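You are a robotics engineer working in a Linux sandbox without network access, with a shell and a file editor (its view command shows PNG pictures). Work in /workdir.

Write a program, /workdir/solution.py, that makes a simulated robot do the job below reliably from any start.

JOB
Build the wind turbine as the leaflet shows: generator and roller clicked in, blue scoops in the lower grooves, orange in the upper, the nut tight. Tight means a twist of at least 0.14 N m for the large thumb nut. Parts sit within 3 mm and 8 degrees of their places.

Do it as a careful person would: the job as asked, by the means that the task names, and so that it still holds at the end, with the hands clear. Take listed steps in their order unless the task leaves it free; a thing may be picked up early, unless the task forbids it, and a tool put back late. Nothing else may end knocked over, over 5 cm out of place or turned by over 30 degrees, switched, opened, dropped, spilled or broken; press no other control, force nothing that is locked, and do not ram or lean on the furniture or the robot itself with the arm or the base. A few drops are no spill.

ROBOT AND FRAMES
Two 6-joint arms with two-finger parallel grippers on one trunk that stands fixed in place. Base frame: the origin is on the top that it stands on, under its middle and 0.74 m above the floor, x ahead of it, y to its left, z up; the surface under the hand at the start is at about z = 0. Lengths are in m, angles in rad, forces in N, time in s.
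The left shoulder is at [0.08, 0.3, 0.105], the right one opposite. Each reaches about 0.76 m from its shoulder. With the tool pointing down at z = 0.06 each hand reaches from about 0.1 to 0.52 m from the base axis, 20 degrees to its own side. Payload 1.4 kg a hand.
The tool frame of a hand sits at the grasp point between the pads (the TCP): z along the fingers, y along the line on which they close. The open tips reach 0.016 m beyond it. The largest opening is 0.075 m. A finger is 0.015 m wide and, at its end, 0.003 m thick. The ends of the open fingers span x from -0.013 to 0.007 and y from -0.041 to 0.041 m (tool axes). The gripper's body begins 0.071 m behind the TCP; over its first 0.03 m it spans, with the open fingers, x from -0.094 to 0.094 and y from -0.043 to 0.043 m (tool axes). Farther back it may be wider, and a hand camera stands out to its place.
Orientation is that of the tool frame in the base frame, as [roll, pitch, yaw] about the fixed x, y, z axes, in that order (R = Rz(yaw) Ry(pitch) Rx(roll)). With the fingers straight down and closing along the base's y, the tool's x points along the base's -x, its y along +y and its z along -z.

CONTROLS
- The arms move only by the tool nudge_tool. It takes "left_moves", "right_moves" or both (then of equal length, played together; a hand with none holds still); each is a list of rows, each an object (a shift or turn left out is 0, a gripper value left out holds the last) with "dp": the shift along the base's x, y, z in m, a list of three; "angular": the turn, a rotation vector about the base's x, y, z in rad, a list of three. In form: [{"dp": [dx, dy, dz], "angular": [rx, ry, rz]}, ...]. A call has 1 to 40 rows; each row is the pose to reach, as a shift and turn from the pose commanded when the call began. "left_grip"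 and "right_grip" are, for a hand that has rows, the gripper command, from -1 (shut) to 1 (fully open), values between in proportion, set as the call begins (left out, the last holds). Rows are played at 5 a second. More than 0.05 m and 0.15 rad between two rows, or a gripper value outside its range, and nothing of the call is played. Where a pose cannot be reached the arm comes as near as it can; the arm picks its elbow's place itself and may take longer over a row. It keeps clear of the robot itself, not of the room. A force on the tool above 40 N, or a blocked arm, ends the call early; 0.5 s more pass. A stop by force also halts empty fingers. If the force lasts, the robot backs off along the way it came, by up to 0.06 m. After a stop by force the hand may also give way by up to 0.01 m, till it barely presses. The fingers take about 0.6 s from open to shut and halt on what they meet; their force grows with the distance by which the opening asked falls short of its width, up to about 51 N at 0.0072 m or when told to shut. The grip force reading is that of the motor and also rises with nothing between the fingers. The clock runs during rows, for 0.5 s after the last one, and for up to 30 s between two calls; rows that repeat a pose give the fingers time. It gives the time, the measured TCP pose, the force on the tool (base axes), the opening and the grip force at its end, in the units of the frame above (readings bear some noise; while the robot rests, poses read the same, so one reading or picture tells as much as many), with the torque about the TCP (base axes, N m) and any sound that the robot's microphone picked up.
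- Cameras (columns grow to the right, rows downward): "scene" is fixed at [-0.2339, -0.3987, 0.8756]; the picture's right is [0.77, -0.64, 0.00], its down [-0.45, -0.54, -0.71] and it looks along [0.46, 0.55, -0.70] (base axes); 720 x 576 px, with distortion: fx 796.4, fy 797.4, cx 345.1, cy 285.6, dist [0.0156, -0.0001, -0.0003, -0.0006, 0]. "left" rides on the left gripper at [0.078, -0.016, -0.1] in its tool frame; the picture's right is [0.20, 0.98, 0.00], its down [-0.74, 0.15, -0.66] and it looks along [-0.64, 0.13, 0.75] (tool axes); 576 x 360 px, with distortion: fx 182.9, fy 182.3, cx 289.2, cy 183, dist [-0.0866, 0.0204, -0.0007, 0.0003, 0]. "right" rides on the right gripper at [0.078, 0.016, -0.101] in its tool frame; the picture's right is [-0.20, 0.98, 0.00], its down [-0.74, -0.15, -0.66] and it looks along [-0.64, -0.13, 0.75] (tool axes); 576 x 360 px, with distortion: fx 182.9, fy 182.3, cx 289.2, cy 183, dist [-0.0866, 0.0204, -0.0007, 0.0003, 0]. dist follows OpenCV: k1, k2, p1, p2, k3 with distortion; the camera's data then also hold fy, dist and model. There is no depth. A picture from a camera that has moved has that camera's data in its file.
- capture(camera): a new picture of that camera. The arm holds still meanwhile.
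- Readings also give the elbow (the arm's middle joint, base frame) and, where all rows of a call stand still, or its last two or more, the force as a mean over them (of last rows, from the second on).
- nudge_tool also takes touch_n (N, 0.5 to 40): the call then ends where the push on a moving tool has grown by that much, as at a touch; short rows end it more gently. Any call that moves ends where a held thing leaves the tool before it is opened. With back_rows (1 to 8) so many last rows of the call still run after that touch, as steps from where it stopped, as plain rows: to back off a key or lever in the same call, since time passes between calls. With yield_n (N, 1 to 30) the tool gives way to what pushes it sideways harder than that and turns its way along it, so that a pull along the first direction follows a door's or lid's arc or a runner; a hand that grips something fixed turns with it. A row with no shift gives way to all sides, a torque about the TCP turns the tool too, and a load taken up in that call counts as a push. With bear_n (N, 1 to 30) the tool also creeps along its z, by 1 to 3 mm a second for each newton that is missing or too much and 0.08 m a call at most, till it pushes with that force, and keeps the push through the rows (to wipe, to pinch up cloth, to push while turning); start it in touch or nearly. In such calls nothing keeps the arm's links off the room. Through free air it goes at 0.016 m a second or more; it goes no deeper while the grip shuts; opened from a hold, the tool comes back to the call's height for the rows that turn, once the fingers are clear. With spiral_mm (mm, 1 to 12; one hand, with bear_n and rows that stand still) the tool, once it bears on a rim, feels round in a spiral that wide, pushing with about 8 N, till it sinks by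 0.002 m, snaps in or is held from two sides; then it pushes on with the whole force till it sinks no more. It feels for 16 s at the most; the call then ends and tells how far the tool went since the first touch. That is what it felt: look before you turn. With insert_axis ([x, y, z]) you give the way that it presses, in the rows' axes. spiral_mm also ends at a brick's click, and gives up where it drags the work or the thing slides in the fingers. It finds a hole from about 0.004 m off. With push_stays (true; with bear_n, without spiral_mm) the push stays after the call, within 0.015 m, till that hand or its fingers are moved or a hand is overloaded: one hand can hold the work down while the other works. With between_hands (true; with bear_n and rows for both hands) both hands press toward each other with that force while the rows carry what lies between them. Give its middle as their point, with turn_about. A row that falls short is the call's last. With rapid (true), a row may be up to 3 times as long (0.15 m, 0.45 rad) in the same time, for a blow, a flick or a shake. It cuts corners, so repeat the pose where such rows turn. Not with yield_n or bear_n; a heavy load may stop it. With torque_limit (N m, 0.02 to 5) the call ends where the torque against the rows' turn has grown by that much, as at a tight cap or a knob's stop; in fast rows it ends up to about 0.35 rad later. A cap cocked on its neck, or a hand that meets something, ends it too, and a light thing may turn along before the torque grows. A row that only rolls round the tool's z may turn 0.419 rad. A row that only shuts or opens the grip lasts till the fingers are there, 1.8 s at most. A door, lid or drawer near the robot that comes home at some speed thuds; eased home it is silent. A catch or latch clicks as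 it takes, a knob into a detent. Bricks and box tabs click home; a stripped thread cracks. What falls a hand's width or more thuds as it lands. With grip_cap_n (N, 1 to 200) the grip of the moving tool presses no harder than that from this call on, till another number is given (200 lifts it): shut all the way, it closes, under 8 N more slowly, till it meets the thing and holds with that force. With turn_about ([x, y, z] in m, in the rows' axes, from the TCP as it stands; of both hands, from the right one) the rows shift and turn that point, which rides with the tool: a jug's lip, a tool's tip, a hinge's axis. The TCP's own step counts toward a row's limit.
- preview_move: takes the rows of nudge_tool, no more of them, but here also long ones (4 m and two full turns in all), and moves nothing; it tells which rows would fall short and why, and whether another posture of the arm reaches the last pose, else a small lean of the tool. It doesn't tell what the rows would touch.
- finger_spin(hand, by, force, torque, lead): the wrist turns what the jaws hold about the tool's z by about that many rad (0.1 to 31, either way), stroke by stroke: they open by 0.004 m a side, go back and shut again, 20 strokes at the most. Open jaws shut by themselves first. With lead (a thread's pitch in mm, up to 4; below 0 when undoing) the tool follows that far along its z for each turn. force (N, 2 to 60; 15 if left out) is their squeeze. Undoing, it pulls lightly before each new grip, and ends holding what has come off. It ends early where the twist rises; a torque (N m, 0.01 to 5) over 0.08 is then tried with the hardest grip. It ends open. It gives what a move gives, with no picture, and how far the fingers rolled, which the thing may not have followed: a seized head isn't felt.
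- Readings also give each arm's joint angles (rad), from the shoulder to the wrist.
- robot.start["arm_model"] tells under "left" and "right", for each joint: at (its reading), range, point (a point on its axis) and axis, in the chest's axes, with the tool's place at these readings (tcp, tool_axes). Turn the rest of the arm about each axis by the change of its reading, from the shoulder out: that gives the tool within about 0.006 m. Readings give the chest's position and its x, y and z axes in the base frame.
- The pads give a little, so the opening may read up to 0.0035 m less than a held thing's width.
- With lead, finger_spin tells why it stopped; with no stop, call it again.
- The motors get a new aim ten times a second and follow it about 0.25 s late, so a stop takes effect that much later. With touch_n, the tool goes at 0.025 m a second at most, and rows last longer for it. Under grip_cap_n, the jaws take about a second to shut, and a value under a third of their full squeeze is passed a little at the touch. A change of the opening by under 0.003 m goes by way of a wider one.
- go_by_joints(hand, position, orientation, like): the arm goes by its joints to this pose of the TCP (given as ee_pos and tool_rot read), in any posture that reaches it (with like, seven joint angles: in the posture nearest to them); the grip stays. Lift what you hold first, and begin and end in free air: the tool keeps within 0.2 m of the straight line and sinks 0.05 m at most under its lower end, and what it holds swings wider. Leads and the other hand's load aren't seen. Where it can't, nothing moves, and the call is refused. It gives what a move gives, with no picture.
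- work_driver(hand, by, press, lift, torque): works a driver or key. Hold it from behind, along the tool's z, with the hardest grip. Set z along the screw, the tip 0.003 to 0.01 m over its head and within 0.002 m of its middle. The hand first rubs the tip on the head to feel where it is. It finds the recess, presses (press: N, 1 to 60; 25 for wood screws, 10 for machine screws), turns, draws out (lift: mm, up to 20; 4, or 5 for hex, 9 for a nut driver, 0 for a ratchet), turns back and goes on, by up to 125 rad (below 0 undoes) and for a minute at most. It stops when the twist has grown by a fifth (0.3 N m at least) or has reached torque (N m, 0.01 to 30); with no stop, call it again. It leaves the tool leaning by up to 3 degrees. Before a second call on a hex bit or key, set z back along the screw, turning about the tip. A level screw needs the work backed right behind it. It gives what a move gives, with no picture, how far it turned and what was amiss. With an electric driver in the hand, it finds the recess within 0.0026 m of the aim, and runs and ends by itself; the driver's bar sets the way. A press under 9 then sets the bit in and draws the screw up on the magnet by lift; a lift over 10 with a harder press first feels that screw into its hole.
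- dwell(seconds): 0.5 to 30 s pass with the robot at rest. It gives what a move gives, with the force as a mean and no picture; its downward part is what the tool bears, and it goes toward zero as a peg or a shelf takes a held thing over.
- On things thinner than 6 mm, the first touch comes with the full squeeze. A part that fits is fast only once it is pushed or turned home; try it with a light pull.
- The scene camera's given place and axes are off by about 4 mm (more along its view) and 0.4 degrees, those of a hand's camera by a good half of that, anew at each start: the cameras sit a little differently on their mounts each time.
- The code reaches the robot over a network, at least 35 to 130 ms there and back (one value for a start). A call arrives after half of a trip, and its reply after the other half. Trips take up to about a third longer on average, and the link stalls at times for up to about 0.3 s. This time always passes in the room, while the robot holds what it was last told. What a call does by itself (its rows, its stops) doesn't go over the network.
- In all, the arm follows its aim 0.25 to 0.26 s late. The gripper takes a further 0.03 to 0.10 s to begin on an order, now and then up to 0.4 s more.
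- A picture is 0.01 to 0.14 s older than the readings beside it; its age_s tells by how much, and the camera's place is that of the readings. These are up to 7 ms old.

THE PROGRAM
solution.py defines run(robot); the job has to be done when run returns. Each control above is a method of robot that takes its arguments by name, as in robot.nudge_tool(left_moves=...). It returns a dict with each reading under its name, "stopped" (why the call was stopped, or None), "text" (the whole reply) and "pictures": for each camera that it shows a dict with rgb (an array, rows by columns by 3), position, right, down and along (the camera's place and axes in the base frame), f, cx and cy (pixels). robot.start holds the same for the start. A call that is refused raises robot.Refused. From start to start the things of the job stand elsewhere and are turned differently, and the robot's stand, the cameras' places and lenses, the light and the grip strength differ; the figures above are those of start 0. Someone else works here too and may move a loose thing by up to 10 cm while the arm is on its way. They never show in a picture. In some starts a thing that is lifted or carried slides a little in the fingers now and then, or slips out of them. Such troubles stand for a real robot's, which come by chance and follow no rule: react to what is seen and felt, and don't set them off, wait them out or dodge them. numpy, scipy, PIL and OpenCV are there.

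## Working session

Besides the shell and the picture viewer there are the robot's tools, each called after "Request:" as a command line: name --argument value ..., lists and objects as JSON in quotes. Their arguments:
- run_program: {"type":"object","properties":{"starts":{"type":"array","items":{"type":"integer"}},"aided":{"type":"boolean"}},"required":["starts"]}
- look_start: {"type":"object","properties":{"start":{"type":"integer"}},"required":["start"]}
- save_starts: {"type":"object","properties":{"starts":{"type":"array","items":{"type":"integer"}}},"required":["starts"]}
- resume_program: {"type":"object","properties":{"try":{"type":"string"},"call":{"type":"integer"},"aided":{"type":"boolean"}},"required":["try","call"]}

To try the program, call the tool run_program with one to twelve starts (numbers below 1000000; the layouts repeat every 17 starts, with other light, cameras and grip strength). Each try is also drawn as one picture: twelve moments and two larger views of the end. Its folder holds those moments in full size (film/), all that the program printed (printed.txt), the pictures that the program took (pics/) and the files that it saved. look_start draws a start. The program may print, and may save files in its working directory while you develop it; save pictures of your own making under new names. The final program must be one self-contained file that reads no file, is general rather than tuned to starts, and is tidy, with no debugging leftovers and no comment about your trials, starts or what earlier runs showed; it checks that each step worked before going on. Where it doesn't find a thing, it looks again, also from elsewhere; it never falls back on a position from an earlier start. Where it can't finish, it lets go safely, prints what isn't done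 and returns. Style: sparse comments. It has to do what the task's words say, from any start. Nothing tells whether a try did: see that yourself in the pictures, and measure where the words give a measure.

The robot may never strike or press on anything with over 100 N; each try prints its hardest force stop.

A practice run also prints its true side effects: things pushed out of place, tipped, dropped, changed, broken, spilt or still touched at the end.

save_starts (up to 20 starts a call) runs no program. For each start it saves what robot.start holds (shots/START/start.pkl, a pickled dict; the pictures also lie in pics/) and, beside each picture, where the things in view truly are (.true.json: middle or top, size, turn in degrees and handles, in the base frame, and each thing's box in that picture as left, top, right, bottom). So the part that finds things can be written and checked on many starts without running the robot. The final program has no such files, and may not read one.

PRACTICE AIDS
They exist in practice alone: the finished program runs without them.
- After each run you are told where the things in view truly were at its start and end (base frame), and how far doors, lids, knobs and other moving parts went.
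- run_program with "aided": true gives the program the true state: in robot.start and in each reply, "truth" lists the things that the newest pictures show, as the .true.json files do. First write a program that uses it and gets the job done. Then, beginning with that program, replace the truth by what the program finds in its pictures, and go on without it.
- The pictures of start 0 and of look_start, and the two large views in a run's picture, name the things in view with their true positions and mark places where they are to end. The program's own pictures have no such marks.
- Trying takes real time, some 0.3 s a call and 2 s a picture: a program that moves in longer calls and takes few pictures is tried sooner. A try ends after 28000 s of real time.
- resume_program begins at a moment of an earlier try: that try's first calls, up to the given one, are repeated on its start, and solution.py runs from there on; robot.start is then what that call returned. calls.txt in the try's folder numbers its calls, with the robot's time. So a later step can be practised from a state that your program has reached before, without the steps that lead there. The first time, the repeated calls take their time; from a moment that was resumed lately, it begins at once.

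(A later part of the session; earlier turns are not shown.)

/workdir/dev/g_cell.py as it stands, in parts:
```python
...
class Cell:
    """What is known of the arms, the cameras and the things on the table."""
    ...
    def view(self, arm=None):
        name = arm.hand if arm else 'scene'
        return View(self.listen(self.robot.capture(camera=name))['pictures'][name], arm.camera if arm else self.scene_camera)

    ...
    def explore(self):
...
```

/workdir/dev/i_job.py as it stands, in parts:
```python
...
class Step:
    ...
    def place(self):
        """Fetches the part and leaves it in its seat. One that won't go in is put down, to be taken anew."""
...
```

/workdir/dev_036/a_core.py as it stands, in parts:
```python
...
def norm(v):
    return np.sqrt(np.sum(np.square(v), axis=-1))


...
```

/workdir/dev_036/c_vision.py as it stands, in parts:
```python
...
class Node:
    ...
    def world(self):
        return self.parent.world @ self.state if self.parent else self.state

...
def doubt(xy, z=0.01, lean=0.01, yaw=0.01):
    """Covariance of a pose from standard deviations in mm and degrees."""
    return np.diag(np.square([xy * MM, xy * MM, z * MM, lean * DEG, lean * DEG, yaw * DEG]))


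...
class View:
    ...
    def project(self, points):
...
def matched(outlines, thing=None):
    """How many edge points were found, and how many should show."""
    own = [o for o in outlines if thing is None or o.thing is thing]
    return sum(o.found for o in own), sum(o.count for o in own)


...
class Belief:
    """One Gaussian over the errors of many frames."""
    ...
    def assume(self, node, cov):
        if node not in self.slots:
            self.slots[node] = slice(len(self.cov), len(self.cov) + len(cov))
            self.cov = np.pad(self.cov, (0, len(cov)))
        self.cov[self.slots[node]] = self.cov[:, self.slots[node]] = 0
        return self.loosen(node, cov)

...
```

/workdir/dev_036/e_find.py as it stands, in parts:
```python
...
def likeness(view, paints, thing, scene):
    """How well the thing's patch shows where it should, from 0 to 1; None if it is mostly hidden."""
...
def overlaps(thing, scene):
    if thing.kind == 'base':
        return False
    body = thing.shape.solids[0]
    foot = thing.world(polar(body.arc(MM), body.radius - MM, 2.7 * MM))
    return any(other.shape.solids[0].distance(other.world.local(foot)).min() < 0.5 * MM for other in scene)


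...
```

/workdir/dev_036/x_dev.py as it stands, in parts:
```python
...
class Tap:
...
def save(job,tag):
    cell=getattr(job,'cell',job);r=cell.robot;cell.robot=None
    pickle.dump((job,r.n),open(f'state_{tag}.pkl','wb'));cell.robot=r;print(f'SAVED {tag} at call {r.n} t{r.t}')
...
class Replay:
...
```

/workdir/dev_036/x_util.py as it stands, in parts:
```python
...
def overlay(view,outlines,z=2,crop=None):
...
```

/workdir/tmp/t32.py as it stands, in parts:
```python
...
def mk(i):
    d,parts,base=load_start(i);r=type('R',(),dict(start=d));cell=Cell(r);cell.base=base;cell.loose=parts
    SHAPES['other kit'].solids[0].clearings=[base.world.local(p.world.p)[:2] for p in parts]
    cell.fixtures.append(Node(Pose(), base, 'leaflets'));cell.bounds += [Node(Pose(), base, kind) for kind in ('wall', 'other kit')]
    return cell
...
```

```bash
cd /workdir && cat dev/d_body.py dev/e_find.py; cat dev/x_fake.py
```

```text
from c_vision import *


# ---------------------------------------------------------- the arm's body

def weight_torques(hand, q):
    tool, points, axes = forward(hand, q)
    masses = np.array([0, 1.24, 0.85, 0.46, 0.35, 0.65])
    centres = np.array([points[0], (points[1] + points[2]) / 2, (points[2] + points[3]) / 2,
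                        (points[3] + 3 * points[4]) / 4 + 0.04 * axes[4], points[4] + 0.036 * tool.R[:, 2],
                        tool((-0.044, 0, -0.09))])
    return np.array([np.cross(masses[j:] @ (centres[j:] - points[j]), -9.81 * UP) @ axes[j] for j in range(6)])


class Tool(Node):
    """The true tool frame. Its errors: joint zeros, sag under weight, wander with posture, and the arm's seat."""
    SAG = np.array([0, 0.55, 0.45, 5.5, 8, 0]) * 1e-3
    PLAY = np.array([1.2, 0, 0, 2.5, 1.9, 1.0]) * 1e-3
    VARIANCE = np.square(1e-3 * np.array([15, 15, 15, 35, 35, 35, 0, 0.4, 0.4, 3.5, 6, 0,
                                          0.8, 0.6, 0.6, 1.5, 1.5, 1.5, 4, 4, 3, 8, 12, 0]))

    def __init__(self, hand, q):
        super().__init__(np.zeros(24))
        self.hand, self.q, self.trend = hand, q, np.zeros(6)
        self.follow(q)

    def follow(self, q):
        """Takes a new reading; gives the share of each error that outlasts the move."""
        moved, self.q, self.torques = q - self.q, q, weight_torques(self.hand, q)
        self.trend = np.clip(self.trend + moved / 0.002, -1, 1)
        self.correct(self.state, 0)
        return np.repeat([1, 1, np.exp(-0.01 - norm(moved) / 0.5), 1], 6)

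    def bend(self, torques):
        zeros, sag, wander, _ = self.state.reshape(4, 6)
        return zeros + (self.SAG + sag) * torques + wander + self.PLAY * np.clip(torques / 0.15 - self.trend, -1, 1)

    def correct(self, state, step):
        self.state = state + step
        root = Pose(arm_root(self.hand))
        self.seat = root.plus(self.state[18:]) @ root.inv()
        self.angles = self.q + self.bend(self.torques)
        pose, self.points, self.axes = forward(self.hand, self.angles)
        self.pose = self.seat @ pose

    @property
    def world(self):
        return self.pose

    def twists(self):
        joints = twists_about(self.seat(self.points), self.axes @ self.seat.R.T)
        return np.hstack([joints, joints * self.torques, joints, Node(Pose(arm_root(self.hand))).twists()])

    def angles_for(self, pose):
        return inverse(self.hand, self.seat.inv() @ pose)

    def pose_at(self, angles):
        return self.seat @ forward(self.hand, angles)[0]

    def reading_at(self, angles):
        """The pose that is read when the joints truly stand at these angles."""
        return forward(self.hand, angles - self.bend(weight_torques(self.hand, angles - self.state[:6])))[0]

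    def room(self, angles):
        return -1.0 if angles is None else min(joint_room(angles), joint_room(angles - self.state[:6]))


def link_balls(hand, q):
    """Balls that fill the arm from the shoulder to the gripper's motor."""
    tool, points, axes = forward(hand, q)
    crook = points[2] + 0.06 * rot_z(q[0]) @ rot_y(q[1] + q[2]) @ UP
    centres = np.vstack([np.linspace(points[1], points[2], 7), np.linspace(crook, points[3], 7), points[4],
                         points[4] + 0.055 * axes[4], (points[3] + points[4]) / 2 + 0.04 * axes[4],
                         tool((-0.044, 0, -0.12))])
    return centres, MM * np.array([55, 42, 38, 38, 38, 42, 55, 55, 40, 36, 36, 36, 40, 48, 40, 42, 42, 36])


@functools.lru_cache(maxsize=None)
def hand_balls(hand, gap_mm):
    """Balls that fill the camera, the palm and the fingers, in the tool's frame."""
    balls = [(87, -18 * SIDE[hand], -111, 19)]
    balls += [(x, -(6 + 0.14 * x) * SIDE[hand], -111, 6) for x in range(-8, 70, 8)]
    balls += [(x, y, -84, 18) for x in (-80, -62, -44, -26, -9) for y in (-28, 0, 28)]
    balls += [(x, side * (gap_mm / 2 + 12), -63, 12) for x in (-84, -64, -44, -24, -5) for side in (1, -1)]
    for z, back, thick in ((14, -8, 3), (8, -12, 4), (2, -16, 5), (-5, -21, 6), (-14, -28, 8), (-25, -36, 12),
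                           (-38, -45, 18), (-50, -56, 24)):
        balls += [(x, side * (gap_mm + thick) / 2, z, thick / 2)
                  for x in np.linspace(back + thick / 2, 7 - thick / 2, 4) for side in (1, -1)]
    balls = np.array(balls) * MM
    return balls[:, :3], balls[:, 3]


def camera_mount(hand):
    side = SIDE[hand]
    return camera_pose({'position': (0.0782, -0.0162 * side, -0.1007), 'right': (0.2031 * side, 0.9792, 0),
                        'down': (-0.7385, 0.1532 * side, -0.6566), 'along': (-0.643, 0.1333 * side, 0.7542)})
from d_body import *


# ----------------------------------------------------------- finding parts

SCOOPS = ('blue', 'orange')
HUES = {'pine': (163, 210, 0.2), 'green': (135, 170, 0.35), 'blue': (230, 280, 0.33), 'orange': (41, 64, 0.45),
        'yellow': (64, 95, 0.45), 'red': (10, 42, 0.45), 'slate': (205, 295, 0.08)}
# Per kind: the paint that gives it away, that patch's height, and a radius within and one beyond it (mm).
PATCHES = {'base': ('pine', 13, 40, 100), 'disc': ('green', 3, 45, 60), 'plate': ('white', 3, 47, 57),
           'wheel': ('yellow', 9, 19, 31), 'blue': ('blue', 26, 6, 44), 'orange': ('orange', 26, 6, 44),
           'generator': ('slate', 13, 10, 31), 'nut': ('black', 8, 11, 26), 'roller': ('red', 6, 4, 16),
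           'bearing': ('black', 8, 7.5, 11)}
CELL = 0.0015


def paint_map(view, paint):
    """How much each pixel looks like the paint; against the table, it stands out by about 1."""
    light, a, b = cv2.split(cv2.GaussianBlur(view.image, (0, 0), 0.7))
    light = np.maximum(light, 0) + 6
    saturation = np.hypot(a, b) / light
    if paint not in HUES:
        return np.log(light * (1 + saturation)) / -0.7 if paint == 'black' else np.log(light) / 0.22 - 4 * saturation
    low, high, least = HUES[paint]
    if paint == 'slate':
        saturation = np.minimum(saturation, 0.5 - saturation)
    hue = np.degrees(np.arctan2(b, a)) % 360
    return np.clip(np.minimum(hue - low, high - hue) / 4 + 0.5, 0, 1) * np.clip(saturation / least - 0.5, 0, 1)


def table_grid(low, high, z):
    x, y = np.meshgrid(np.arange(low[0], high[0], CELL), np.arange(low[1], high[1], CELL), indexing='ij')
    return np.stack([x, y, np.full_like(x, z)], -1)


def in_sight(view, scene, points):
    flat = points.reshape(-1, 3)
    sight = flat - view.node.world.p
    free = cast(scene, view.node.world.p, unit(sight))[0] > norm(sight)
    return (free & view.inside(view.project(flat))).reshape(points.shape[:-1])


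def bare(view, scene, grid):
    """Where on a grid nothing known covers the picture."""
    coarse, eye = grid[2::4, 2::4], view.node.world.p
    empty = np.isinf(cast(scene, eye, unit(coarse.reshape(-1, 3) - eye))[0]).reshape(coarse.shape[:2])
    return (cv2.resize(np.float32(empty), grid.shape[1::-1]) > 0.6) & view.inside(view.project(grid))


def patch_places(view, paints, kind, scene, low, high):
    """Places between two corners where a patch like the kind's shows, the likeliest first."""
    _, z, within, beyond = PATCHES[kind]
    grid = table_grid(np.subtract(low, beyond * MM), np.add(high, beyond * MM), z * MM)
    values = np.where(bare(view, scene, grid), sample(paints, view.project(grid)), np.float32('nan'))
    score = np.zeros_like(values)
    for way in polar(np.arange(20) * np.pi / 10, MM / CELL)[:, :2]:
        inner, outer = (np.roll(values, np.round(r * way).astype(int), (0, 1)) for r in (within, beyond))
        score += np.nan_to_num(np.clip(inner - outer, -0.6, 0.6)) / 12
    score = cv2.GaussianBlur(score, (0, 0), 1) * np.all((grid[..., :2] >= low) & (grid[..., :2] <= high), axis=-1)
    while score.max() > 0.12:
        place = grid[np.unravel_index(score.argmax(), score.shape)]
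        score[norm(grid - place) < max(0.6 * beyond, 12) * MM] = 0
        yield place * (1, 1, 0)


def stencil(view, thing, margin):
    """A grid of pixels round the thing, with the thing's depth and its softened patch on it."""
    middle = thing.world(thing.shape.middle)
    reach = (thing.shape.size + margin) / view.scale(middle)
    steps = np.linspace(-reach, reach, 48)
    pixels = view.project(middle) + np.stack(np.meshgrid(steps, steps), -1)
    depth, paint = (x.reshape(48, 48) for x in cast([thing], view.node.world.p, view.rays(pixels)))
    patch = np.float32(paint == PAINT[PATCHES[thing.kind][0]])
    return pixels, depth, cv2.GaussianBlur(patch, (0, 0), max(24 / reach, 0.5))


def slide_into_place(view, paints, thing):
    """Shifts the thing on the table to where its patch matches best; gives the match."""
    pixels, _, patch = stencil(view, thing, 20 * MM)
    template = np.float32(1.15 * patch - cv2.GaussianBlur(patch, (0, 0), 2))
    match = cv2.filter2D(sample(paints, pixels) - 0.5, -1, template, borderType=cv2.BORDER_REPLICATE)[12:37, 12:37]
    row, column = np.unravel_index(match.argmax(), match.shape)
    middle, eye = thing.world(thing.shape.middle), view.node.world.p
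    ray = view.rays(view.project(middle) + pixels[row + 12, column + 12] - pixels[24, 24])[0]
    thing.state = thing.state.shifted(eye + ray * (middle - eye)[2] / ray[2] - middle)
    return match.max()


def likeness(view, paints, thing, scene):
    """How well the thing's patch shows where it should, from 0 to 1; None if it is mostly hidden."""
    pixels, depth, patch = stencil(view, thing, 2 * MM)
    other = cast(scene, view.node.world.p, view.rays(pixels))[0].reshape(depth.shape)
    near = cv2.dilate(np.uint8(np.isfinite(depth)), np.ones((7, 7))) > 0
    if thing.kind == 'bearing':
        heights = view.node.world.p[2] + depth * view.rays(pixels)[:, 2].reshape(depth.shape)
        near = heights > thing.world.p[2] + thing.shape.height - MM
    shown = near & view.inside(pixels) & (depth <= other)
    least = {'black': 0.75, 'pine': 0.25}.get(PATCHES[thing.kind][0], 0.45)
    if patch[shown].sum() <= least * patch.sum() or patch[shown].std() < 0.1:
        return None
    (own, shared), (_, seen) = np.cov(patch[shown], sample(paints, pixels)[shown])
    return np.clip(shared / own / 0.7, 0, 1) * max(shared, 0) / np.sqrt(own * seen + 1e-12)


def groove_yaw(view, plate, scene):
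    """The turn of a plate at which its grooves lie on the darkest lines."""
    arc = np.linspace(0.1, np.pi - 0.1, 14)
    lines = GROOVE.p + polar(arc, np.array([[17.0], [14.3], [19.7]]) * MM, GROOVE_DEPTH)
    yaws = np.arange(0, 360, 2) * DEG
    points = np.array([upright(plate.world.p, yaw)(lines) for yaw in yaws])
    light = sample(view.image, view.project(points))[..., 0]
    darker = np.clip(light[:, 1:].min(1) - light[:, 0], -10, 30) * in_sight(view, scene, points[:, 0] + 2 * MM * UP)
    return yaws[darker.sum(1).reshape(3, -1).sum(0).argmax()]


def overlaps(thing, scene):
    if thing.kind == 'base':
        return False
    body = thing.shape.solids[0]
    foot = thing.world(polar(body.arc(MM), body.radius - MM, 2.7 * MM))
    return any(other.shape.solids[0].distance(other.world.local(foot)).min() < 0.5 * MM for other in scene)


def match_at(view, paints, kind, place, scene):
    """The best match (score, thing) for a thing of this kind that stands near a place."""
    tries = [Node(upright(place, -np.pi / 2), None, kind)]
    if kind in SCOOPS:
        tries = [Node(upright(place - polar(yaw, 0.008), yaw), None, kind) for yaw in np.arange(0, 360, 20) * DEG]
    if PATCHES[kind][0] in HUES:
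        tries.sort(key=lambda thing: -slide_into_place(view, paints, thing))
    matches = []
    for thing in tries[:3]:
        sighting = [(view, [thing], scene + [thing])]
        Belief().assume(thing, doubt(6, yaw=15)).fit(sighting, (np.clip(min(thing.shape.radius / 4, 5 * MM) / view.scale(place), 2, 9),))
        if kind == 'plate':
            thing.state = upright(thing.state.p, groove_yaw(view, thing, scene + [thing]))
        found, count = matched(Belief().assume(thing, doubt(6, yaw=15)).fit(sighting, (3, 2)))
        alike = 0 if overlaps(thing, scene) else likeness(view, paints, thing, scene) or 0
        matches.append((alike * found / max(count, 10), thing))
    return max(matches, key=lambda match: match[0])


def find(view, kind, scene, low, high):
    """The best match (score, thing) for a thing that stands between two corners and is not yet in the scene."""
    paints, best = paint_map(view, PATCHES[kind][0]), (0.0, None)
    for place in itertools.islice(patch_places(view, paints, kind, scene, low, high), 8):
        best = max(best, match_at(view, paints, kind, place, scene), key=lambda match: match[0])
        if best[0] > 0.85:
            break
    return best
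"""Kinematic stand-in for the robot, to debug program logic offline."""
from x_dev import *
LOG[0]=0
RGB=np.array(list(COLOURS.values()),np.float32)
WIDTH={'generator':28,'roller':14,'bearing':22,'wheel':56,'plate':18,'blue':2,'orange':2,'disc':18,'nut':30}
class Fake:
    class Refused(Exception): pass
    def __init__(s,i):
        s.start,s.parts,s.base=load_start(i);s.t=0;s.rng=np.random.default_rng(i);s.twin=Cell(s);s.arms={a.hand:a for a in s.twin.arms}
        s.twin.base=s.base;s.twin.loose=s.parts;s.twin.fixtures.append(Node(Pose(),s.base,'leaflets'));s.turn=0
        for k in KIT:
            while s.twin.missing(k):
                p=s.base.world.p+[s.rng.uniform(-.2,.12),s.rng.uniform(-.3,.35),0]
                if all(norm(p-t.world.p)>t.shape.radius+SHAPES[k].radius+.025 for t in s.twin.things()) and norm(p[:2]-(.06,.3))>.18: s.parts.append(Node(Pose(p),None,k))
        s.pose={h:a.reading for h,a in s.arms.items()};s.cmd=dict(s.pose);s.gap={h:.075 for h in SIDE};s.held={h:None for h in SIDE}
        for a in s.arms.values(): a.tool.correct(s.rng.normal(size=24)*np.sqrt(Tool.VARIANCE)*.6,0)
        s.pics=dict(s.start['pictures']);s.start=dict(s.start,pictures={c:s.capture(c)['pictures'][c] for c in s.pics},truth=s.truth())
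    def truth(s):
        N={v:k for k,v in KIND.items()}
        return [dict(name=N[t.kind],centre=t.world((.009*(t.kind in SCOOPS),0,t.shape.height/2)).tolist(),yaw=t.world.yaw/DEG-90*(t.kind in SCOOPS),tilt=round(t.world.lean/DEG),foot_top_z=[t.world.p[2],0]) for t in s.parts]
    def capture(s,camera):
        node=s.twin.scene_camera if camera=='scene' else s.arms[camera].camera;pic=s.pics[camera];v=View(pic,node);h,w=pic['rgb'].shape[:2]
        if 'rays' not in pic: pic['rays']=v.rays(np.stack(np.meshgrid(np.arange(w),np.arange(h)),-1).astype(float))@node.world.R
        im=RGB[cast(s.twin.scene(v),node.world.p,pic['rays']@node.world.R.T)[1]].reshape(h,w,3)
        return dict(pictures={camera:dict(pic,rgb=cv2.GaussianBlur(im,(0,0),.8).astype(np.uint8))},text='',truth=s.truth())
    def reply(s):
        r=dict(time=round(s.t,1),stopped=None,text=s.__dict__.pop('sound',''))
        for h,P in s.pose.items(): r.update({h+'_ee_pos':P.p.tolist(),h+'_tool_rot':Rotation.from_matrix(P.R).as_euler('xyz').tolist(),h+'_finger_gap':s.gap[h],h+'_contact_force':[0,0,0],h+'_wrist_torque':[0,0,.6*(s.turn>12)],h+'_grip_force':0,h+'_joint angles':[0]*7})
        return s.twin.take(r)
    def floor(s,t):
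        if norm((t.world.p-s.base.world.p)[:2])>.045: return 0
        return dict(generator=16,roller=42,bearing=37,wheel=45,plate=58+56*any(x.kind=='plate' and x is not t and x.world.p[2]>.03 for x in s.parts),blue=61,orange=117,disc=170,nut=184)[t.kind]*MM
    def go_by_joints(s,hand,position,orientation,like=None):
        d=Pose(position,Rotation.from_euler('xyz',orientation).as_matrix()).minus(s.cmd[hand]);return s.nudge_tool(**{hand+'_moves':[dict(dp=d[:3].tolist(),angular=d[3:].tolist())]})
    def dwell(s,seconds): s.t+=seconds;return s.reply()
    def nudge_tool(s,**k):
        for h,a in s.arms.items():
            rows=k.get(h+'_moves')
            if not rows: continue
            st=np.array([[0]*6]+[r['dp']+r['angular'] for r in rows]);ps=[s.cmd[h].plus(x) for x in st];d=np.array([b.minus(c) for c,b in zip(ps,ps[1:])])
            assert len(rows)<=40 and norm(d[:,:3]).max()<=.05 and norm(d[:,3:]).max()<=.15,d
            g=k.get(h+'_grip');t=s.held[h]
            if g is not None:
                g=.0375*(g+1)
                if t and g>s.gap[h]:
                    W=t.world;z=s.floor(t);t.parent=None;t.state=upright((*W.p[:2],z),W.yaw);s.held[h]=t=None;print(f'   (fake: fell {(W.p[2]-z)*1000:.0f} mm)')
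                elif not t:
                    for x in s.parts:
                        if g<WIDTH[x.kind]*MM<s.gap[h] and min(q.distance(x.world.local(a.tool.world([(0.003,0,.012)])))[0] for q in x.shape.solids)<.003:
                            x.state=a.tool.world.inv()@x.world;x.parent=a.tool;s.held[h]=t=x;s.gap[h]=WIDTH[x.kind]*MM-.0005;break
                if not t: s.gap[h]=g
            s.pose[h]=s.cmd[h]=ps[-1];s.t+=.2*len(rows)+.5
            if t:
                s.reply();s.pose[h]=s.pose[h].raised(max(0,s.floor(t)-t.world.p[2]));s.turn+='torque_limit' in k
                if t.kind in CLICKERS and s.floor(t)>max(t.world.p[2],0) and not hasattr(t,'snap'): t.snap=s.sound='heard: snap'
        return s.reply()
```

```bash
cd /workdir && (timeout 550 python3 tmp/t32.py 0 1 2 3 4 5 6 7 8 > tmp/o1.txt 2>&1 & timeout 550 python3 tmp/t32.py 9 10 11 12 13 14 15 16 > tmp/o2.txt 2>&1; wait); cat tmp/o1.txt tmp/o2.txt
```

```text
0 gen 4.8, rol 2.4, bea 1.7, whe 1.5, pla 2.0, blu 2.6, blu 3.4, blu 3.7, pla 1.6, ora 1.9, ora 2.1, ora 2.6, dis 2.5, nut 1.8 4
1 gen 2.2, rol 2.4, bea 1.9, whe 1.3, pla 2.2, blu 1.7, blu 2.4, blu 2.8, pla 1.9, ora 1.5, ora 2.1, ora 2.6, dis 2.6, nut 1.8 4
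2 gen 1.9, rol 2.4, bea 1.6, whe 1.3, pla 2.1, blu 2.3, blu 2.6, blu 3.0, pla 2.2, ora 1.8, ora 2.1, ora 2.6, dis 2.6, nut 1.8 3
3 gen 10.0R, rol 2.4, bea 2.2, whe 1.5, pla 2.1, blu 2.6, blu 3.6, blu 6.0, pla 1.6, ora 1.9, ora 2.5, ora 6.6L, dis 2.8, nut 1.8 4
4 gen 1.8, rol 10.8R, bea 1.6, whe 1.6, pla 2.1, blu 2.4, blu 7.0L, blu 6.8L, pla 1.9, ora 1.8, ora 2.0, ora 10.5R, dis 2.7, nut 3.1 6
5 gen 2.3, rol 6.9, bea 2.1, whe 1.3, pla 2.0, blu 1.8, blu 2.6, blu 7.5L, pla 1.6, ora 1.6, ora 1.7, ora 1.9, dis 2.7, nut 2.6 4
6 gen 2.3, rol 3.5, bea 1.5, whe 1.2, pla 2.0, blu 2.5, blu 2.7, blu 2.8, pla 1.6, ora 1.7, ora 2.2, ora 3.5, dis 2.6, nut 2.8 4
7 gen 3.1, rol 5.2, bea 1.6, whe 1.7, pla 2.0, blu 2.0, blu 3.6, blu 7.0L, pla 1.6, ora 1.4, ora 3.4, ora 7.5L, dis 2.6, nut 1.8 4
8 gen 2.1, rol 4.2, bea 1.6, whe 1.7, pla 2.1, blu 2.1, blu 2.5, blu 4.3, pla 1.8, ora 2.5, ora 2.8, ora 3.9, dis 2.5, nut 1.8 3
9 gen 2.0, rol 7.3, bea 1.6, whe 1.4, pla 2.0, blu 1.8, blu 6.9L, blu 8.1L, pla 1.7, ora 2.0, ora 2.1, ora 3.1, dis 2.7, nut 1.8 5
10 gen 2.5, rol 7.1L, bea 2.5, whe 1.7, pla 2.2, blu 1.8, blu 2.9, blu 6.7L, pla 1.6, ora 1.8, ora 2.2, ora 3.0, dis 2.5, nut 3.4 6
11 gen 2.2, rol 2.4, bea 1.6, whe 1.2, pla 2.2, blu 2.4, blu 2.4, blu 3.9, pla 1.7, ora 2.2, ora 3.1, ora 7.5L, dis 2.5, nut 2.0 4
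12 gen 2.2, rol 6.9, bea 1.9, whe 1.7, pla 2.0, blu 2.0, blu 2.4, blu 4.4, pla 1.7, ora 1.5, ora 2.2, ora 2.4, dis 2.5, nut 1.8 4
13 gen 1.8, rol 2.7, bea 1.7, whe 6.3L, pla 2.1, blu 2.6, blu 2.6, blu 6.7L, pla 1.7, ora 1.9, ora 2.4, ora 3.4, dis 2.5, nut 2.2 4
14 gen 2.3, rol 2.5, bea 1.7, whe 1.6, pla 2.1, blu 2.2, blu 2.5, blu 7.6L, pla 1.6, ora 1.8, ora 2.6, ora 3.0, dis 2.7, nut 1.9 3
15 gen 2.2, rol 2.6, bea 1.7, whe 1.5, pla 2.1, blu 2.4, blu 3.1, blu 9.4L, pla 1.9, ora 1.9, ora 2.5, ora 4.8, dis 2.6, nut 1.8 4
16 gen 2.0, rol 2.9, bea 1.9, whe 1.1, pla 2.0, blu 2.4, blu 2.7, blu 3.9, pla 1.7, ora 2.0, ora 2.8, ora 6.2L, dis 2.4, nut 1.8 3
```

```bash
cd /workdir && cat dev/x_util.py && grep -n "bearing" runs/036_start10/v.txt | head -20; grep -n "wheel" runs/036_start13/v.txt | head; python3 - <<'E'
import sys;sys.path.insert(0,'/workdir/tmp')
from t32 import *
for i in (10,13):
    c=mk(i);print(i,c.base.world.p*1e3,[(p.kind,(p.world.p[:2]*1e3).round()) for p in c.loose if p.kind in('bearing','wheel')])
E
```

```text
import sys,pickle,time
sys.path.insert(0,'/workdir/dev')
from c_vision import *
from x_sheet import sheet
np.set_printoptions(precision=2,suppress=True,linewidth=200)
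KIND={'ball bearing':'bearing','drive wheel':'wheel','rotor plate':'plate','blue scoop':'blue','orange scoop':'orange','rotor disc':'disc','generator':'generator','drive roller':'roller','large thumb nut':'nut'}
def true_pose(t):
    k=KIND[t['name']];yaw=t['yaw']*DEG;p=np.array([*t['centre'][:2],t['foot_top_z'][0]])
    if k in('blue','orange'):
        yaw+=np.pi/2;p=p-polar(yaw,.009)
    return upright(p,yaw)
def true_nodes(truth):
    out=[]
    for t in truth:
        if t['name'] in KIND:
            k=KIND[t['name']];out.append(Node(true_pose(t),None,k))
    return out
def read_pose(r,h): return Pose(r[h+'_ee_pos'],Rotation.from_euler('xyz',r[h+'_tool_rot']).as_matrix())
def rgb_of(view): return np.clip(cv2.transform(view.image,np.linalg.inv(OPPONENT)),0,255).astype(np.uint8)
def overlay(view,outlines,z=2,crop=None):
    im=rgb_of(view);x0=y0=0
    if crop is not None:
        x0,y0,x1,y1=[int(v) for v in crop];x0=max(x0,0);y0=max(y0,0);im=im[y0:y1,x0:x1]
    im=cv2.resize(im,None,fx=z,fy=z,interpolation=cv2.INTER_CUBIC)
    for o in outlines:
        if o.view is not view or not o.count: continue
        miss,w,_=o.misfit(1);pts=o.thing.world(o.points)
        for p,m,ww in zip((view.project(pts)-(x0,y0)+.5)*z-.5,miss,w):
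            if abs(p).max()<1e4: cv2.circle(im,(int(p[0]*16),int(p[1]*16)),12,(0,255,0) if abs(m)<1 and ww>0 else (255,0,255),-1,cv2.LINE_AA,4)
    return im

def masked(view,scene,im=None):
    im=rgb_of(view) if im is None else im
    h,w=im.shape[:2];px=np.stack(np.meshgrid(np.arange(w),np.arange(h)),-1).reshape(-1,2).astype(float)
    m=(cast(scene,view.node.world.p,view.rays(px))[1].reshape(h,w)==PAINT['unknown']).astype(np.uint8)
    im[cv2.morphologyEx(m,cv2.MORPH_GRADIENT,np.ones((2,2)))>0]=(255,255,0);return im
import json
SH={0:(.345,.125),1:(.345,.175),2:(.345,.275),3:(.295,.025),4:(.295,.075),5:(.345,.075),6:(.345,.175),7:(.345,.125),8:(.345,.225),9:(.345,.075),10:(.295,.125),11:(.345,.175),12:(.345,.175),13:(.345,.175),14:(.295,.125),15:(.345,.275),16:(.345,.475)}
SAVED=list(range(34))+[50,67,84]
def load_start(i):
    d=pickle.load(open(f'/workdir/shots/{i}/start.pkl','rb'));tr={}
    for j in [k for k in SAVED if k%17==i%17]:
        for c in ('scene','left','right'):
            for t in json.load(open(f'/workdir/shots/{j}/pics/000_{c}.true.json'))['things']:
                if t['name'] in KIND and not any(n==t['name'] and norm(np.array(p)-t['centre'])<.005 for n,p in tr): tr[(t['name'],tuple(t['centre']))]=t
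    return d,true_nodes(tr.values()),Node(upright([*SH[i%17],0],-np.pi/2),None,'base')
def gripper_nodes(tool,gap): return [Node(Pose((0,s*gap/2,0)),tool,k) for s,k in ((1,'finger+'),(-1,'finger-'),(0,'palm'))]
43:  [159] found bearing [715. 588.] (671.5 513.7 0)
44:Trying again: there is no way to grasp the bearing.
45:Trying again: there is no way to grasp the bearing.
46:Trying again: there is no way to grasp the bearing.
47:Trying again: there is no way to grasp the bearing.
48:Trying again: there is no way to grasp the bearing.
49:STOPPED there is no way to grasp the bearing
10:  [5] found wheel [167. 329.] (4.8 7.9 -0.5)
47:plan wheel 10.1 right [169. 327.] tilt 45 arc -168 spot [216. 144.   0.]
48:plan wheel 10.0 right [167. 325.] tilt 45 arc -156 spot [201. 131.   0.]
51:plan wheel 10.0 right [167. 325.] tilt 45 arc -156 spot [201. 131.   0.]
54:plan wheel 10.0 right [167. 325.] tilt 45 arc -156 spot [201. 131.   0.]
57:plan wheel 10.0 right [167. 325.] tilt 45 arc -156 spot [201. 131.   0.]
60:plan wheel 10.0 right [167. 325.] tilt 45 arc -156 spot [201. 131.   0.]
63:plan wheel 10.0 right [167. 325.] tilt 45 arc -156 spot [201. 131.   0.]
10 [295. 125.   0.] [('bearing', array([43., 74.])), ('wheel', array([216., 350.]))]
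13 [345. 175.   0.] [('bearing', array([393.,  48.])), ('wheel', array([162., 321.]))]
```

```bash
cd /workdir && cat runs/036_start10/v.txt | cut -c1-200; ls runs/036_start10/*.jpg | tail -20; cat tmp/mont.py tmp/zoom.py
```

```text
  [5] found disc [328. 465.] (-8.6 -5.3 0)
  [5] found blue [416. -58.] (-5.3 -5.6 -0 0.4)
  [5] found blue [266.  -9.] (-6.1 -5.3 -0 -0.8)
  [5] found blue [291. -96.] (-5.7 -4.7 -0 6.1)
  [5] found orange [196. 195.] (-6.9 -4.7 0 -0.3)
  [5] found plate [352. 270.] (-6.5 -4.1 0 -0.1)
  [5] found plate [148.  57.] (-6.2 -4.7 0 1.3)
  [5] found wheel [209. 347.] (-7.5 -3.3 -0.5)
  [5] found nut [393. 113.] (-5.2 -4.1 -0.5)
  [5] found roller [449. -94.] (-4.4 -5 -0.1)
  [7] found orange [ 391. -164.] (-3.7 -4.9 -0 0.2)
  [10] found generator [249. -98.] (-5.3 -0.9 -0.5)
  [19] found orange [ 265. -169.] (-2.1 -3.6 0 0.3)
SAVED s0 at call 40 t84.4
plan generator 2.5 left [ 252. -100.] tilt 0 arc 120 spot None
   sink -0.1 -2.3 -1.9 -0.8 1.1 1.2 2.2
closed [-0.26 -0.05 -0.71] gap 26.8
[61] generator lined off -0.9 0.2 10.2 | err 0.2 0.2 -0.3 | foot 26 tilt 0 (0.2) | F 0 -0.1 2.5
  [72 t127.7] heard: snap
   sink 1.3 1.1 1.0 1.1 2.5 2.4 1.8 1.9 2.4 2.6 2.4 8.5
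[73] generator entered off 0.2 -0.5 -0.2 | err 0.3 -0.4 -0.7 | foot 16 tilt 0 (0.4) | F 2.8 -2.2 8.5
let go generator False [ 0.21 -0.12  0.71  0.07  0.17 -0.  ]
[77] done generator est -0.1 -35.2 16.7 lean -0.1 -0.2 | err -0.1 -0.3 0.2 | z 16 51 yaw 7.0 tilt 0
SAVED s1 at call 77 t131.8
plan roller 7.3 left [451. -93.] tilt 35 arc 36 spot [336. -29.   0.]
   sink 1.5 -0.2 2.0
closed [ 1.77  0.01 -0.25] gap 12.7
  [89 t152.1] look (187, 223) 0.4s ODD roller(-3.7 -1.4 0.4)
   sink 2.9 -0.4 0.0 0.2 3.1 6.2
  [102 t168.2] look (530, 593) 0.4s ODD generator(-3.2 -3.2 0.1)
plan roller 2.4 left [337. -30.] tilt 10 arc -156 spot None
   sink 3.2 1.6 1.6 3.0
closed [ 0.46  0.51 -0.56] gap 12.7
  [115 t184.1] look (522, 623) 0.8s ODD roller(-4 -2.6 -0.1)
  [120 t192.0] look (707, 844) 0.9s ODD roller(-3.1 -2.2 0.2)
[120] roller lined off -1 1.1 15.5 | err 0 0.6 0.2 | foot 58 tilt 0 (0.3) | F 3.1 -3.8 0.8
  [139 t207.4] heard: snap
   sink -1.9 -1.5 2.4 1.7 2.8 1.9 2.0 3.5 2.5 2.5 2.3 3.3 3.2 3.3 2.6 3.1 2.0 3.5 6.0
[139] roller entered off -0.1 0.4 -0.8 | err -0.1 0 -0.2 | foot 42 tilt 0 (0.2) | F 0.4 -1.2 6
let go roller False [-0.02 -0.06  0.12  0.02  0.02  0.  ]
[143] done roller est 0 -35.5 42.8 lean 0.1 -0.3 | err 0 -0.5 0.7 | z 42 54 yaw -58.0 tilt 0
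SAVED s2 at call 143 t210.3
  [159] found bearing [715. 588.] (671.5 513.7 0)
Trying again: there is no way to grasp the bearing.
Trying again: there is no way to grasp the bearing.
Trying again: there is no way to grasp the bearing.
Trying again: there is no way to grasp the bearing.
Trying again: there is no way to grasp the bearing.
STOPPED there is no way to grasp the bearing
SAVED end at call 160 t242.5
real 437 clicks 2
runs/036_start10/v0106_s.jpg
runs/036_start10/v0108_h.jpg
runs/036_start10/v0115_h.jpg
runs/036_start10/v0118_h.jpg
runs/036_start10/v0118_s.jpg
runs/036_start10/v0120_h.jpg
runs/036_start10/v0143_h.jpg
runs/036_start10/v0143_s.jpg
runs/036_start10/v0145_h.jpg
runs/036_start10/v0145_s.jpg
runs/036_start10/v0147_s.jpg
runs/036_start10/v0148_h.jpg
runs/036_start10/v0150_s.jpg
runs/036_start10/v0151_h.jpg
runs/036_start10/v0153_s.jpg
runs/036_start10/v0154_h.jpg
runs/036_start10/v0156_s.jpg
runs/036_start10/v0157_h.jpg
runs/036_start10/v0159_s.jpg
runs/036_start10/v0160_h.jpg
import sys,glob
from PIL import Image,ImageDraw
run=sorted(glob.glob(f'/workdir/runs/{sys.argv[1]}*'))[0];ns=sys.argv[2:];C=min(len(ns),3)
have=[int(f[-10:-6]) for f in glob.glob(run+'/v*_h.jpg')];S=420
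o=Image.new('RGB',(S*C,S*((len(ns)+2)//3)))
for k,n in enumerate(ns):
    n=min(have,key=lambda h:abs(h-int(n)))
    a=Image.open(f'{run}/v{n:04d}_h.jpg');o.paste(a.crop((390,260,770,640)).resize((S,S),Image.LANCZOS),(k%3*S,k//3*S));ImageDraw.Draw(o).text((k%3*S+4,k//3*S+4),str(n),fill='yellow')
o.save('/workdir/tmp/a.png')
import sys;sys.path.insert(0,'/workdir/dev')
from x_dev import *
import glob
run=sorted(glob.glob(f'/workdir/runs/{sys.argv[1]}*'))[0].split('/')[-1];r=Replay(run);out=[]
caps=[n for n,name,k,_ in r.log if name=='capture' and k['camera']!='scene']
W=int(os.environ.get('W',45));G=float(os.environ.get('G',.55))
for n in sys.argv[2:]:
    n=min(caps,key=lambda c:abs(c-int(n)));im=list(r.get(n)['pictures'].values())[0]['rgb'][::-1,::-1]
    c=im[205-W:205+W,285-W:285+W];c=(255*(cv2.resize(c,(420,420),interpolation=cv2.INTER_CUBIC)/255.)**G).astype(np.uint8)
    cv2.putText(c,str(n),(4,14),0,.5,(255,255,0));out.append(c)
while len(out)%3: out.append(out[0]*0)
cv2.imwrite('/workdir/tmp/a.png',np.vstack([np.hstack(out[i:i+3]) for i in range(0,len(out),3)])[...,::-1])
```

View /workdir/runs/036_start10/v0159_s.jpg

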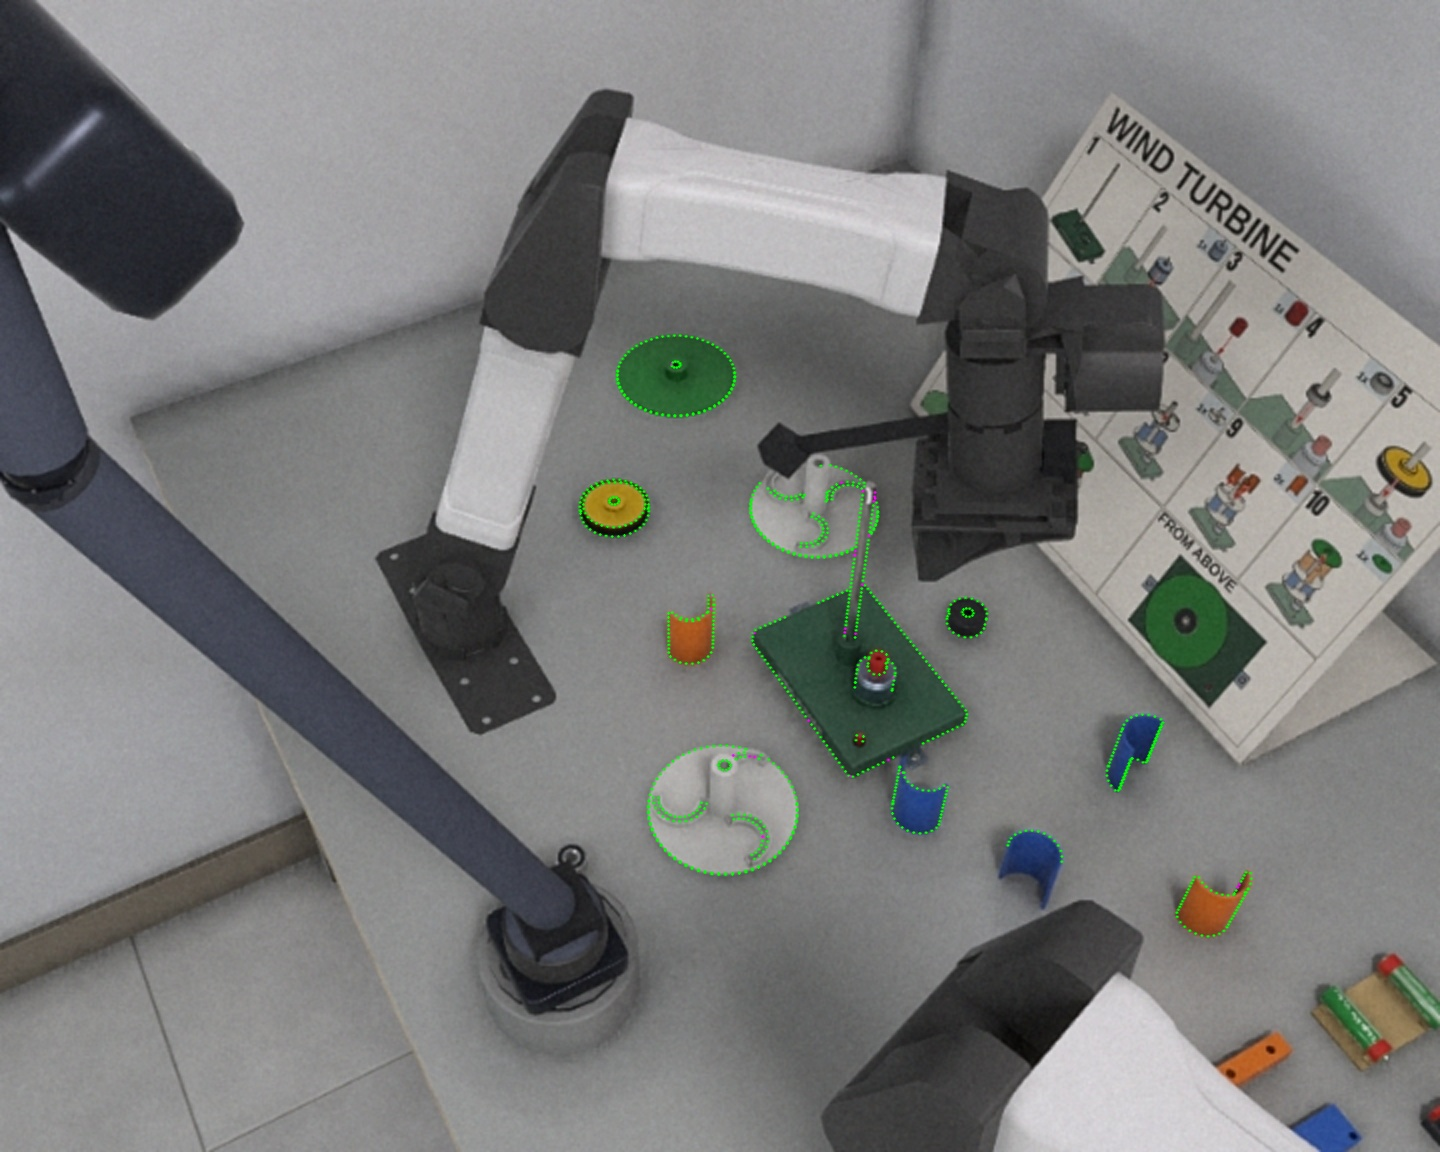

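```bash
cd /workdir && python3 - <<'E'
import glob
from PIL import Image,ImageDraw
fs=[f for f in sorted(glob.glob('runs/036_start10/v*_h.jpg')) if int(f[-10:-6])<=40]
print(len(fs))
o=Image.new('RGB',(576*3,360*4))
for k,f in enumerate(fs[:12]):
    o.paste(Image.open(f).resize((576,360)),(k%3*576,k//3*360));ImageDraw.Draw(o).text((k%3*576+4,k//3*360+4),f[-10:-6],fill='yellow')
o.save('tmp/a.png')
E
```

```text
11
```

View /workdir/tmp/a.png

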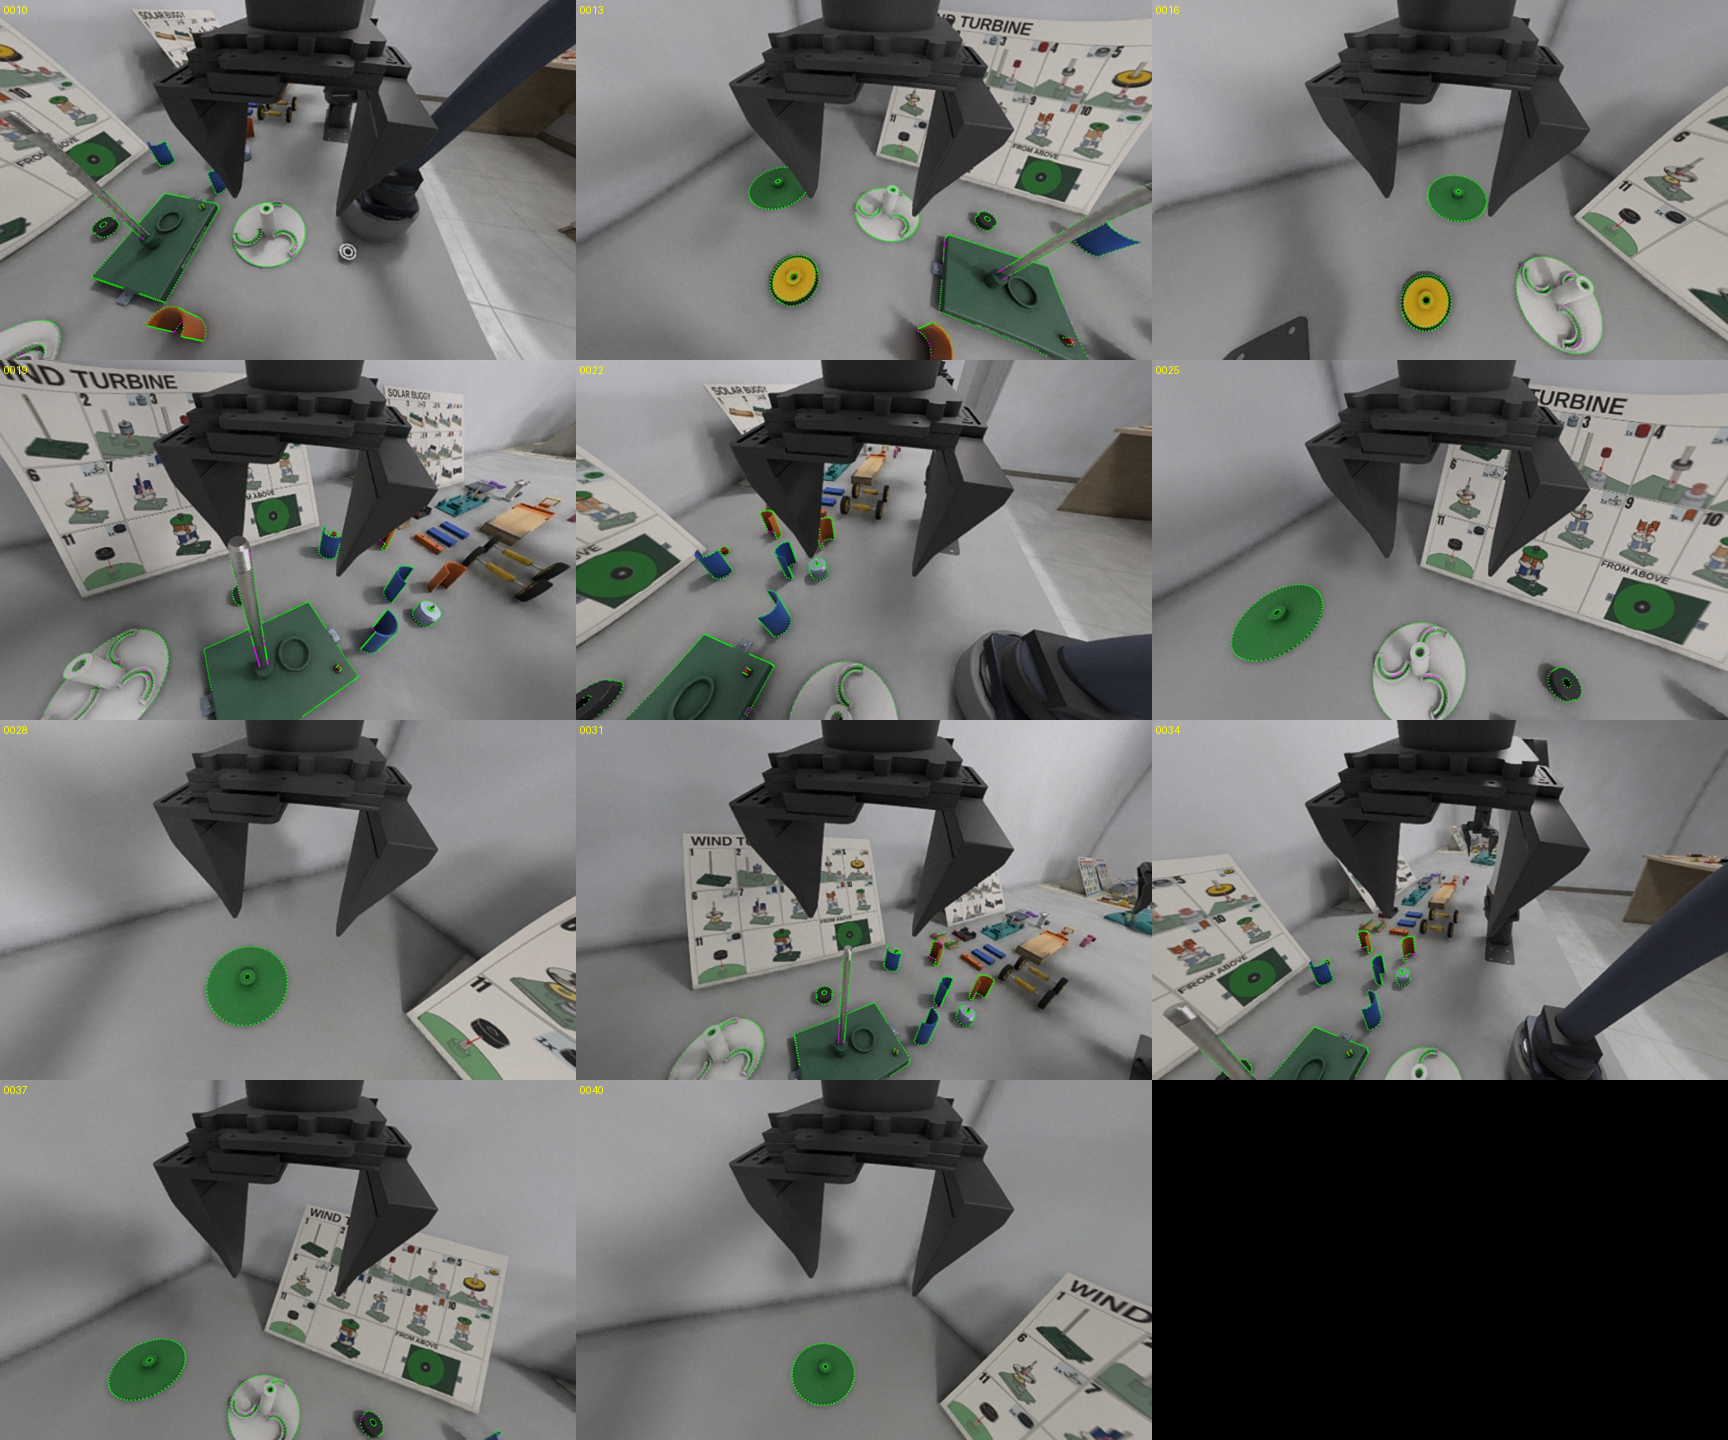

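```bash
cd /workdir/tmp/f && cat > ../t40.py <<'E'
import sys,os;sys.path.insert(0,'/workdir/dev');os.chdir('/workdir/tmp/f')
from x_dev import *
import e_find
r=Replay('036_start10')
_m=e_find.match_at
def m(view,paints,kind,place,scene):
    s,t=_m(view,paints,kind,place,scene)
    if kind=='bearing':
        o=Belief().assume(t, doubt(.01)).fit([(view,[t],scene+[t])],(2,))
        print(r.n,'cand',(place[:2]*1e3).round(),round(s,2),(t.world.p[:2]*1e3).round(),matched(o),likeness(view,paints,t,scene),overlaps(t,scene))
        if norm(t.world.p[:2]-(.043,.074))<.02:
            c=view.project(t.world.p);cv2.imwrite('/workdir/tmp/a.png',overlay(view,o,12,(*(c-25),*(c+25)))[...,::-1])
    return s,t
e_find.match_at=m
cell=Cell(Tap(r))
try:
    _v=Cell.view
    def v(s,a=None):
        if r.n>=11: raise EOFError
        return _v(s,a)
    Cell.view=v
    cell.explore()
except EOFError as e: print(e)
E
python3 ../t40.py | grep -v found
```

```text
5 cand [39. 70.] 0.0 [37. 70.] (10, 10) None False
5 cand [403. 120.] 0.0 [402. 120.] (2, 2) None True
5 cand [ 175. -186.] 0.0 [ 175. -186.] (5, 14) None False
5 cand [ 457. -266.] 0.08 [ 457. -266.] (10, 28) 0.21190207727317378 False
5 cand [597. 511.] 0.0 [596. 511.] (3, 8) None False
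5 cand [ 415. -252.] 0.05 [ 414. -254.] (12, 28) 0.11318314601528211 False
5 cand [ 352. -276.] 0.02 [ 351. -275.] (5, 30) 0.10395367523780175 False
5 cand [601. 529.] 0.0 [601. 530.] (2, 7) None False
7 cand [ 333. -160.] 0.0 [ 332. -160.] (7, 16) None False
7 cand [405. 119.] 0.0 [403. 117.] (2, 2) None True
7 cand [39. 71.] 0.0 [37. 69.] (10, 10) None False
7 cand [ 417. -250.] 0.04 [ 418. -251.] (11, 28) 0.09636389116500066 False
7 cand [ 459. -265.] 0.08 [ 457. -267.] (9, 28) 0.20356533043010921 False
7 cand [597. 512.] 0.0 [597. 512.] (3, 7) None False
7 cand [ 328. -147.] 0.0 [ 329. -150.] (3, 10) None False
7 cand [ 360. -244.] 0.01 [ 359. -243.] (7, 30) 0.05674749089065616 False
9 cand [114. 147.] 0.17 [113. 148.] (7, 25) 0.5965306135122911 False
9 cand [178. 158.] 0.0 [180. 159.] (5, 13) None False
9 cand [ 333. -159.] 0.0 [ 332. -159.] (7, 16) None False
9 cand [39. 71.] 0.0 [37. 70.] (10, 10) None False
9 cand [405. 119.] 0.0 [403. 117.] (2, 2) None True
9 cand [ 417. -250.] 0.05 [ 418. -251.] (11, 28) 0.11595966281488171 False
9 cand [ 459. -265.] 0.05 [ 457. -265.] (7, 28) 0.1914448361807623 False
9 cand [114. 167.] 0.07 [113. 165.] (3, 19) 0.46163174132912793 False
10 cand [43. 79.] 0.0 [42. 80.] (14, 30) 0.004091100255731299 False
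10 cand [412. 112.] 0.0 [410. 112.] (3, 3) None True
10 cand [388. 132.] 0.0 [386. 131.] (5, 15) 0.4880456558898455 True
10 cand [328. 178.] 0.0 [330. 179.] (6, 20) None True
10 cand [37. 51.] 0.0 [37. 51.] (5, 24) 0.40484264062994557 True
10 cand [ 265. -180.] 0.31 [ 264. -177.] (9, 15) 0.5200352629189093 False
10 cand [333. -81.] 0.0 [332. -83.] (0, 0) None False
10 cand [249. 180.] 0.0 [247. 179.] (8, 24) None True
```

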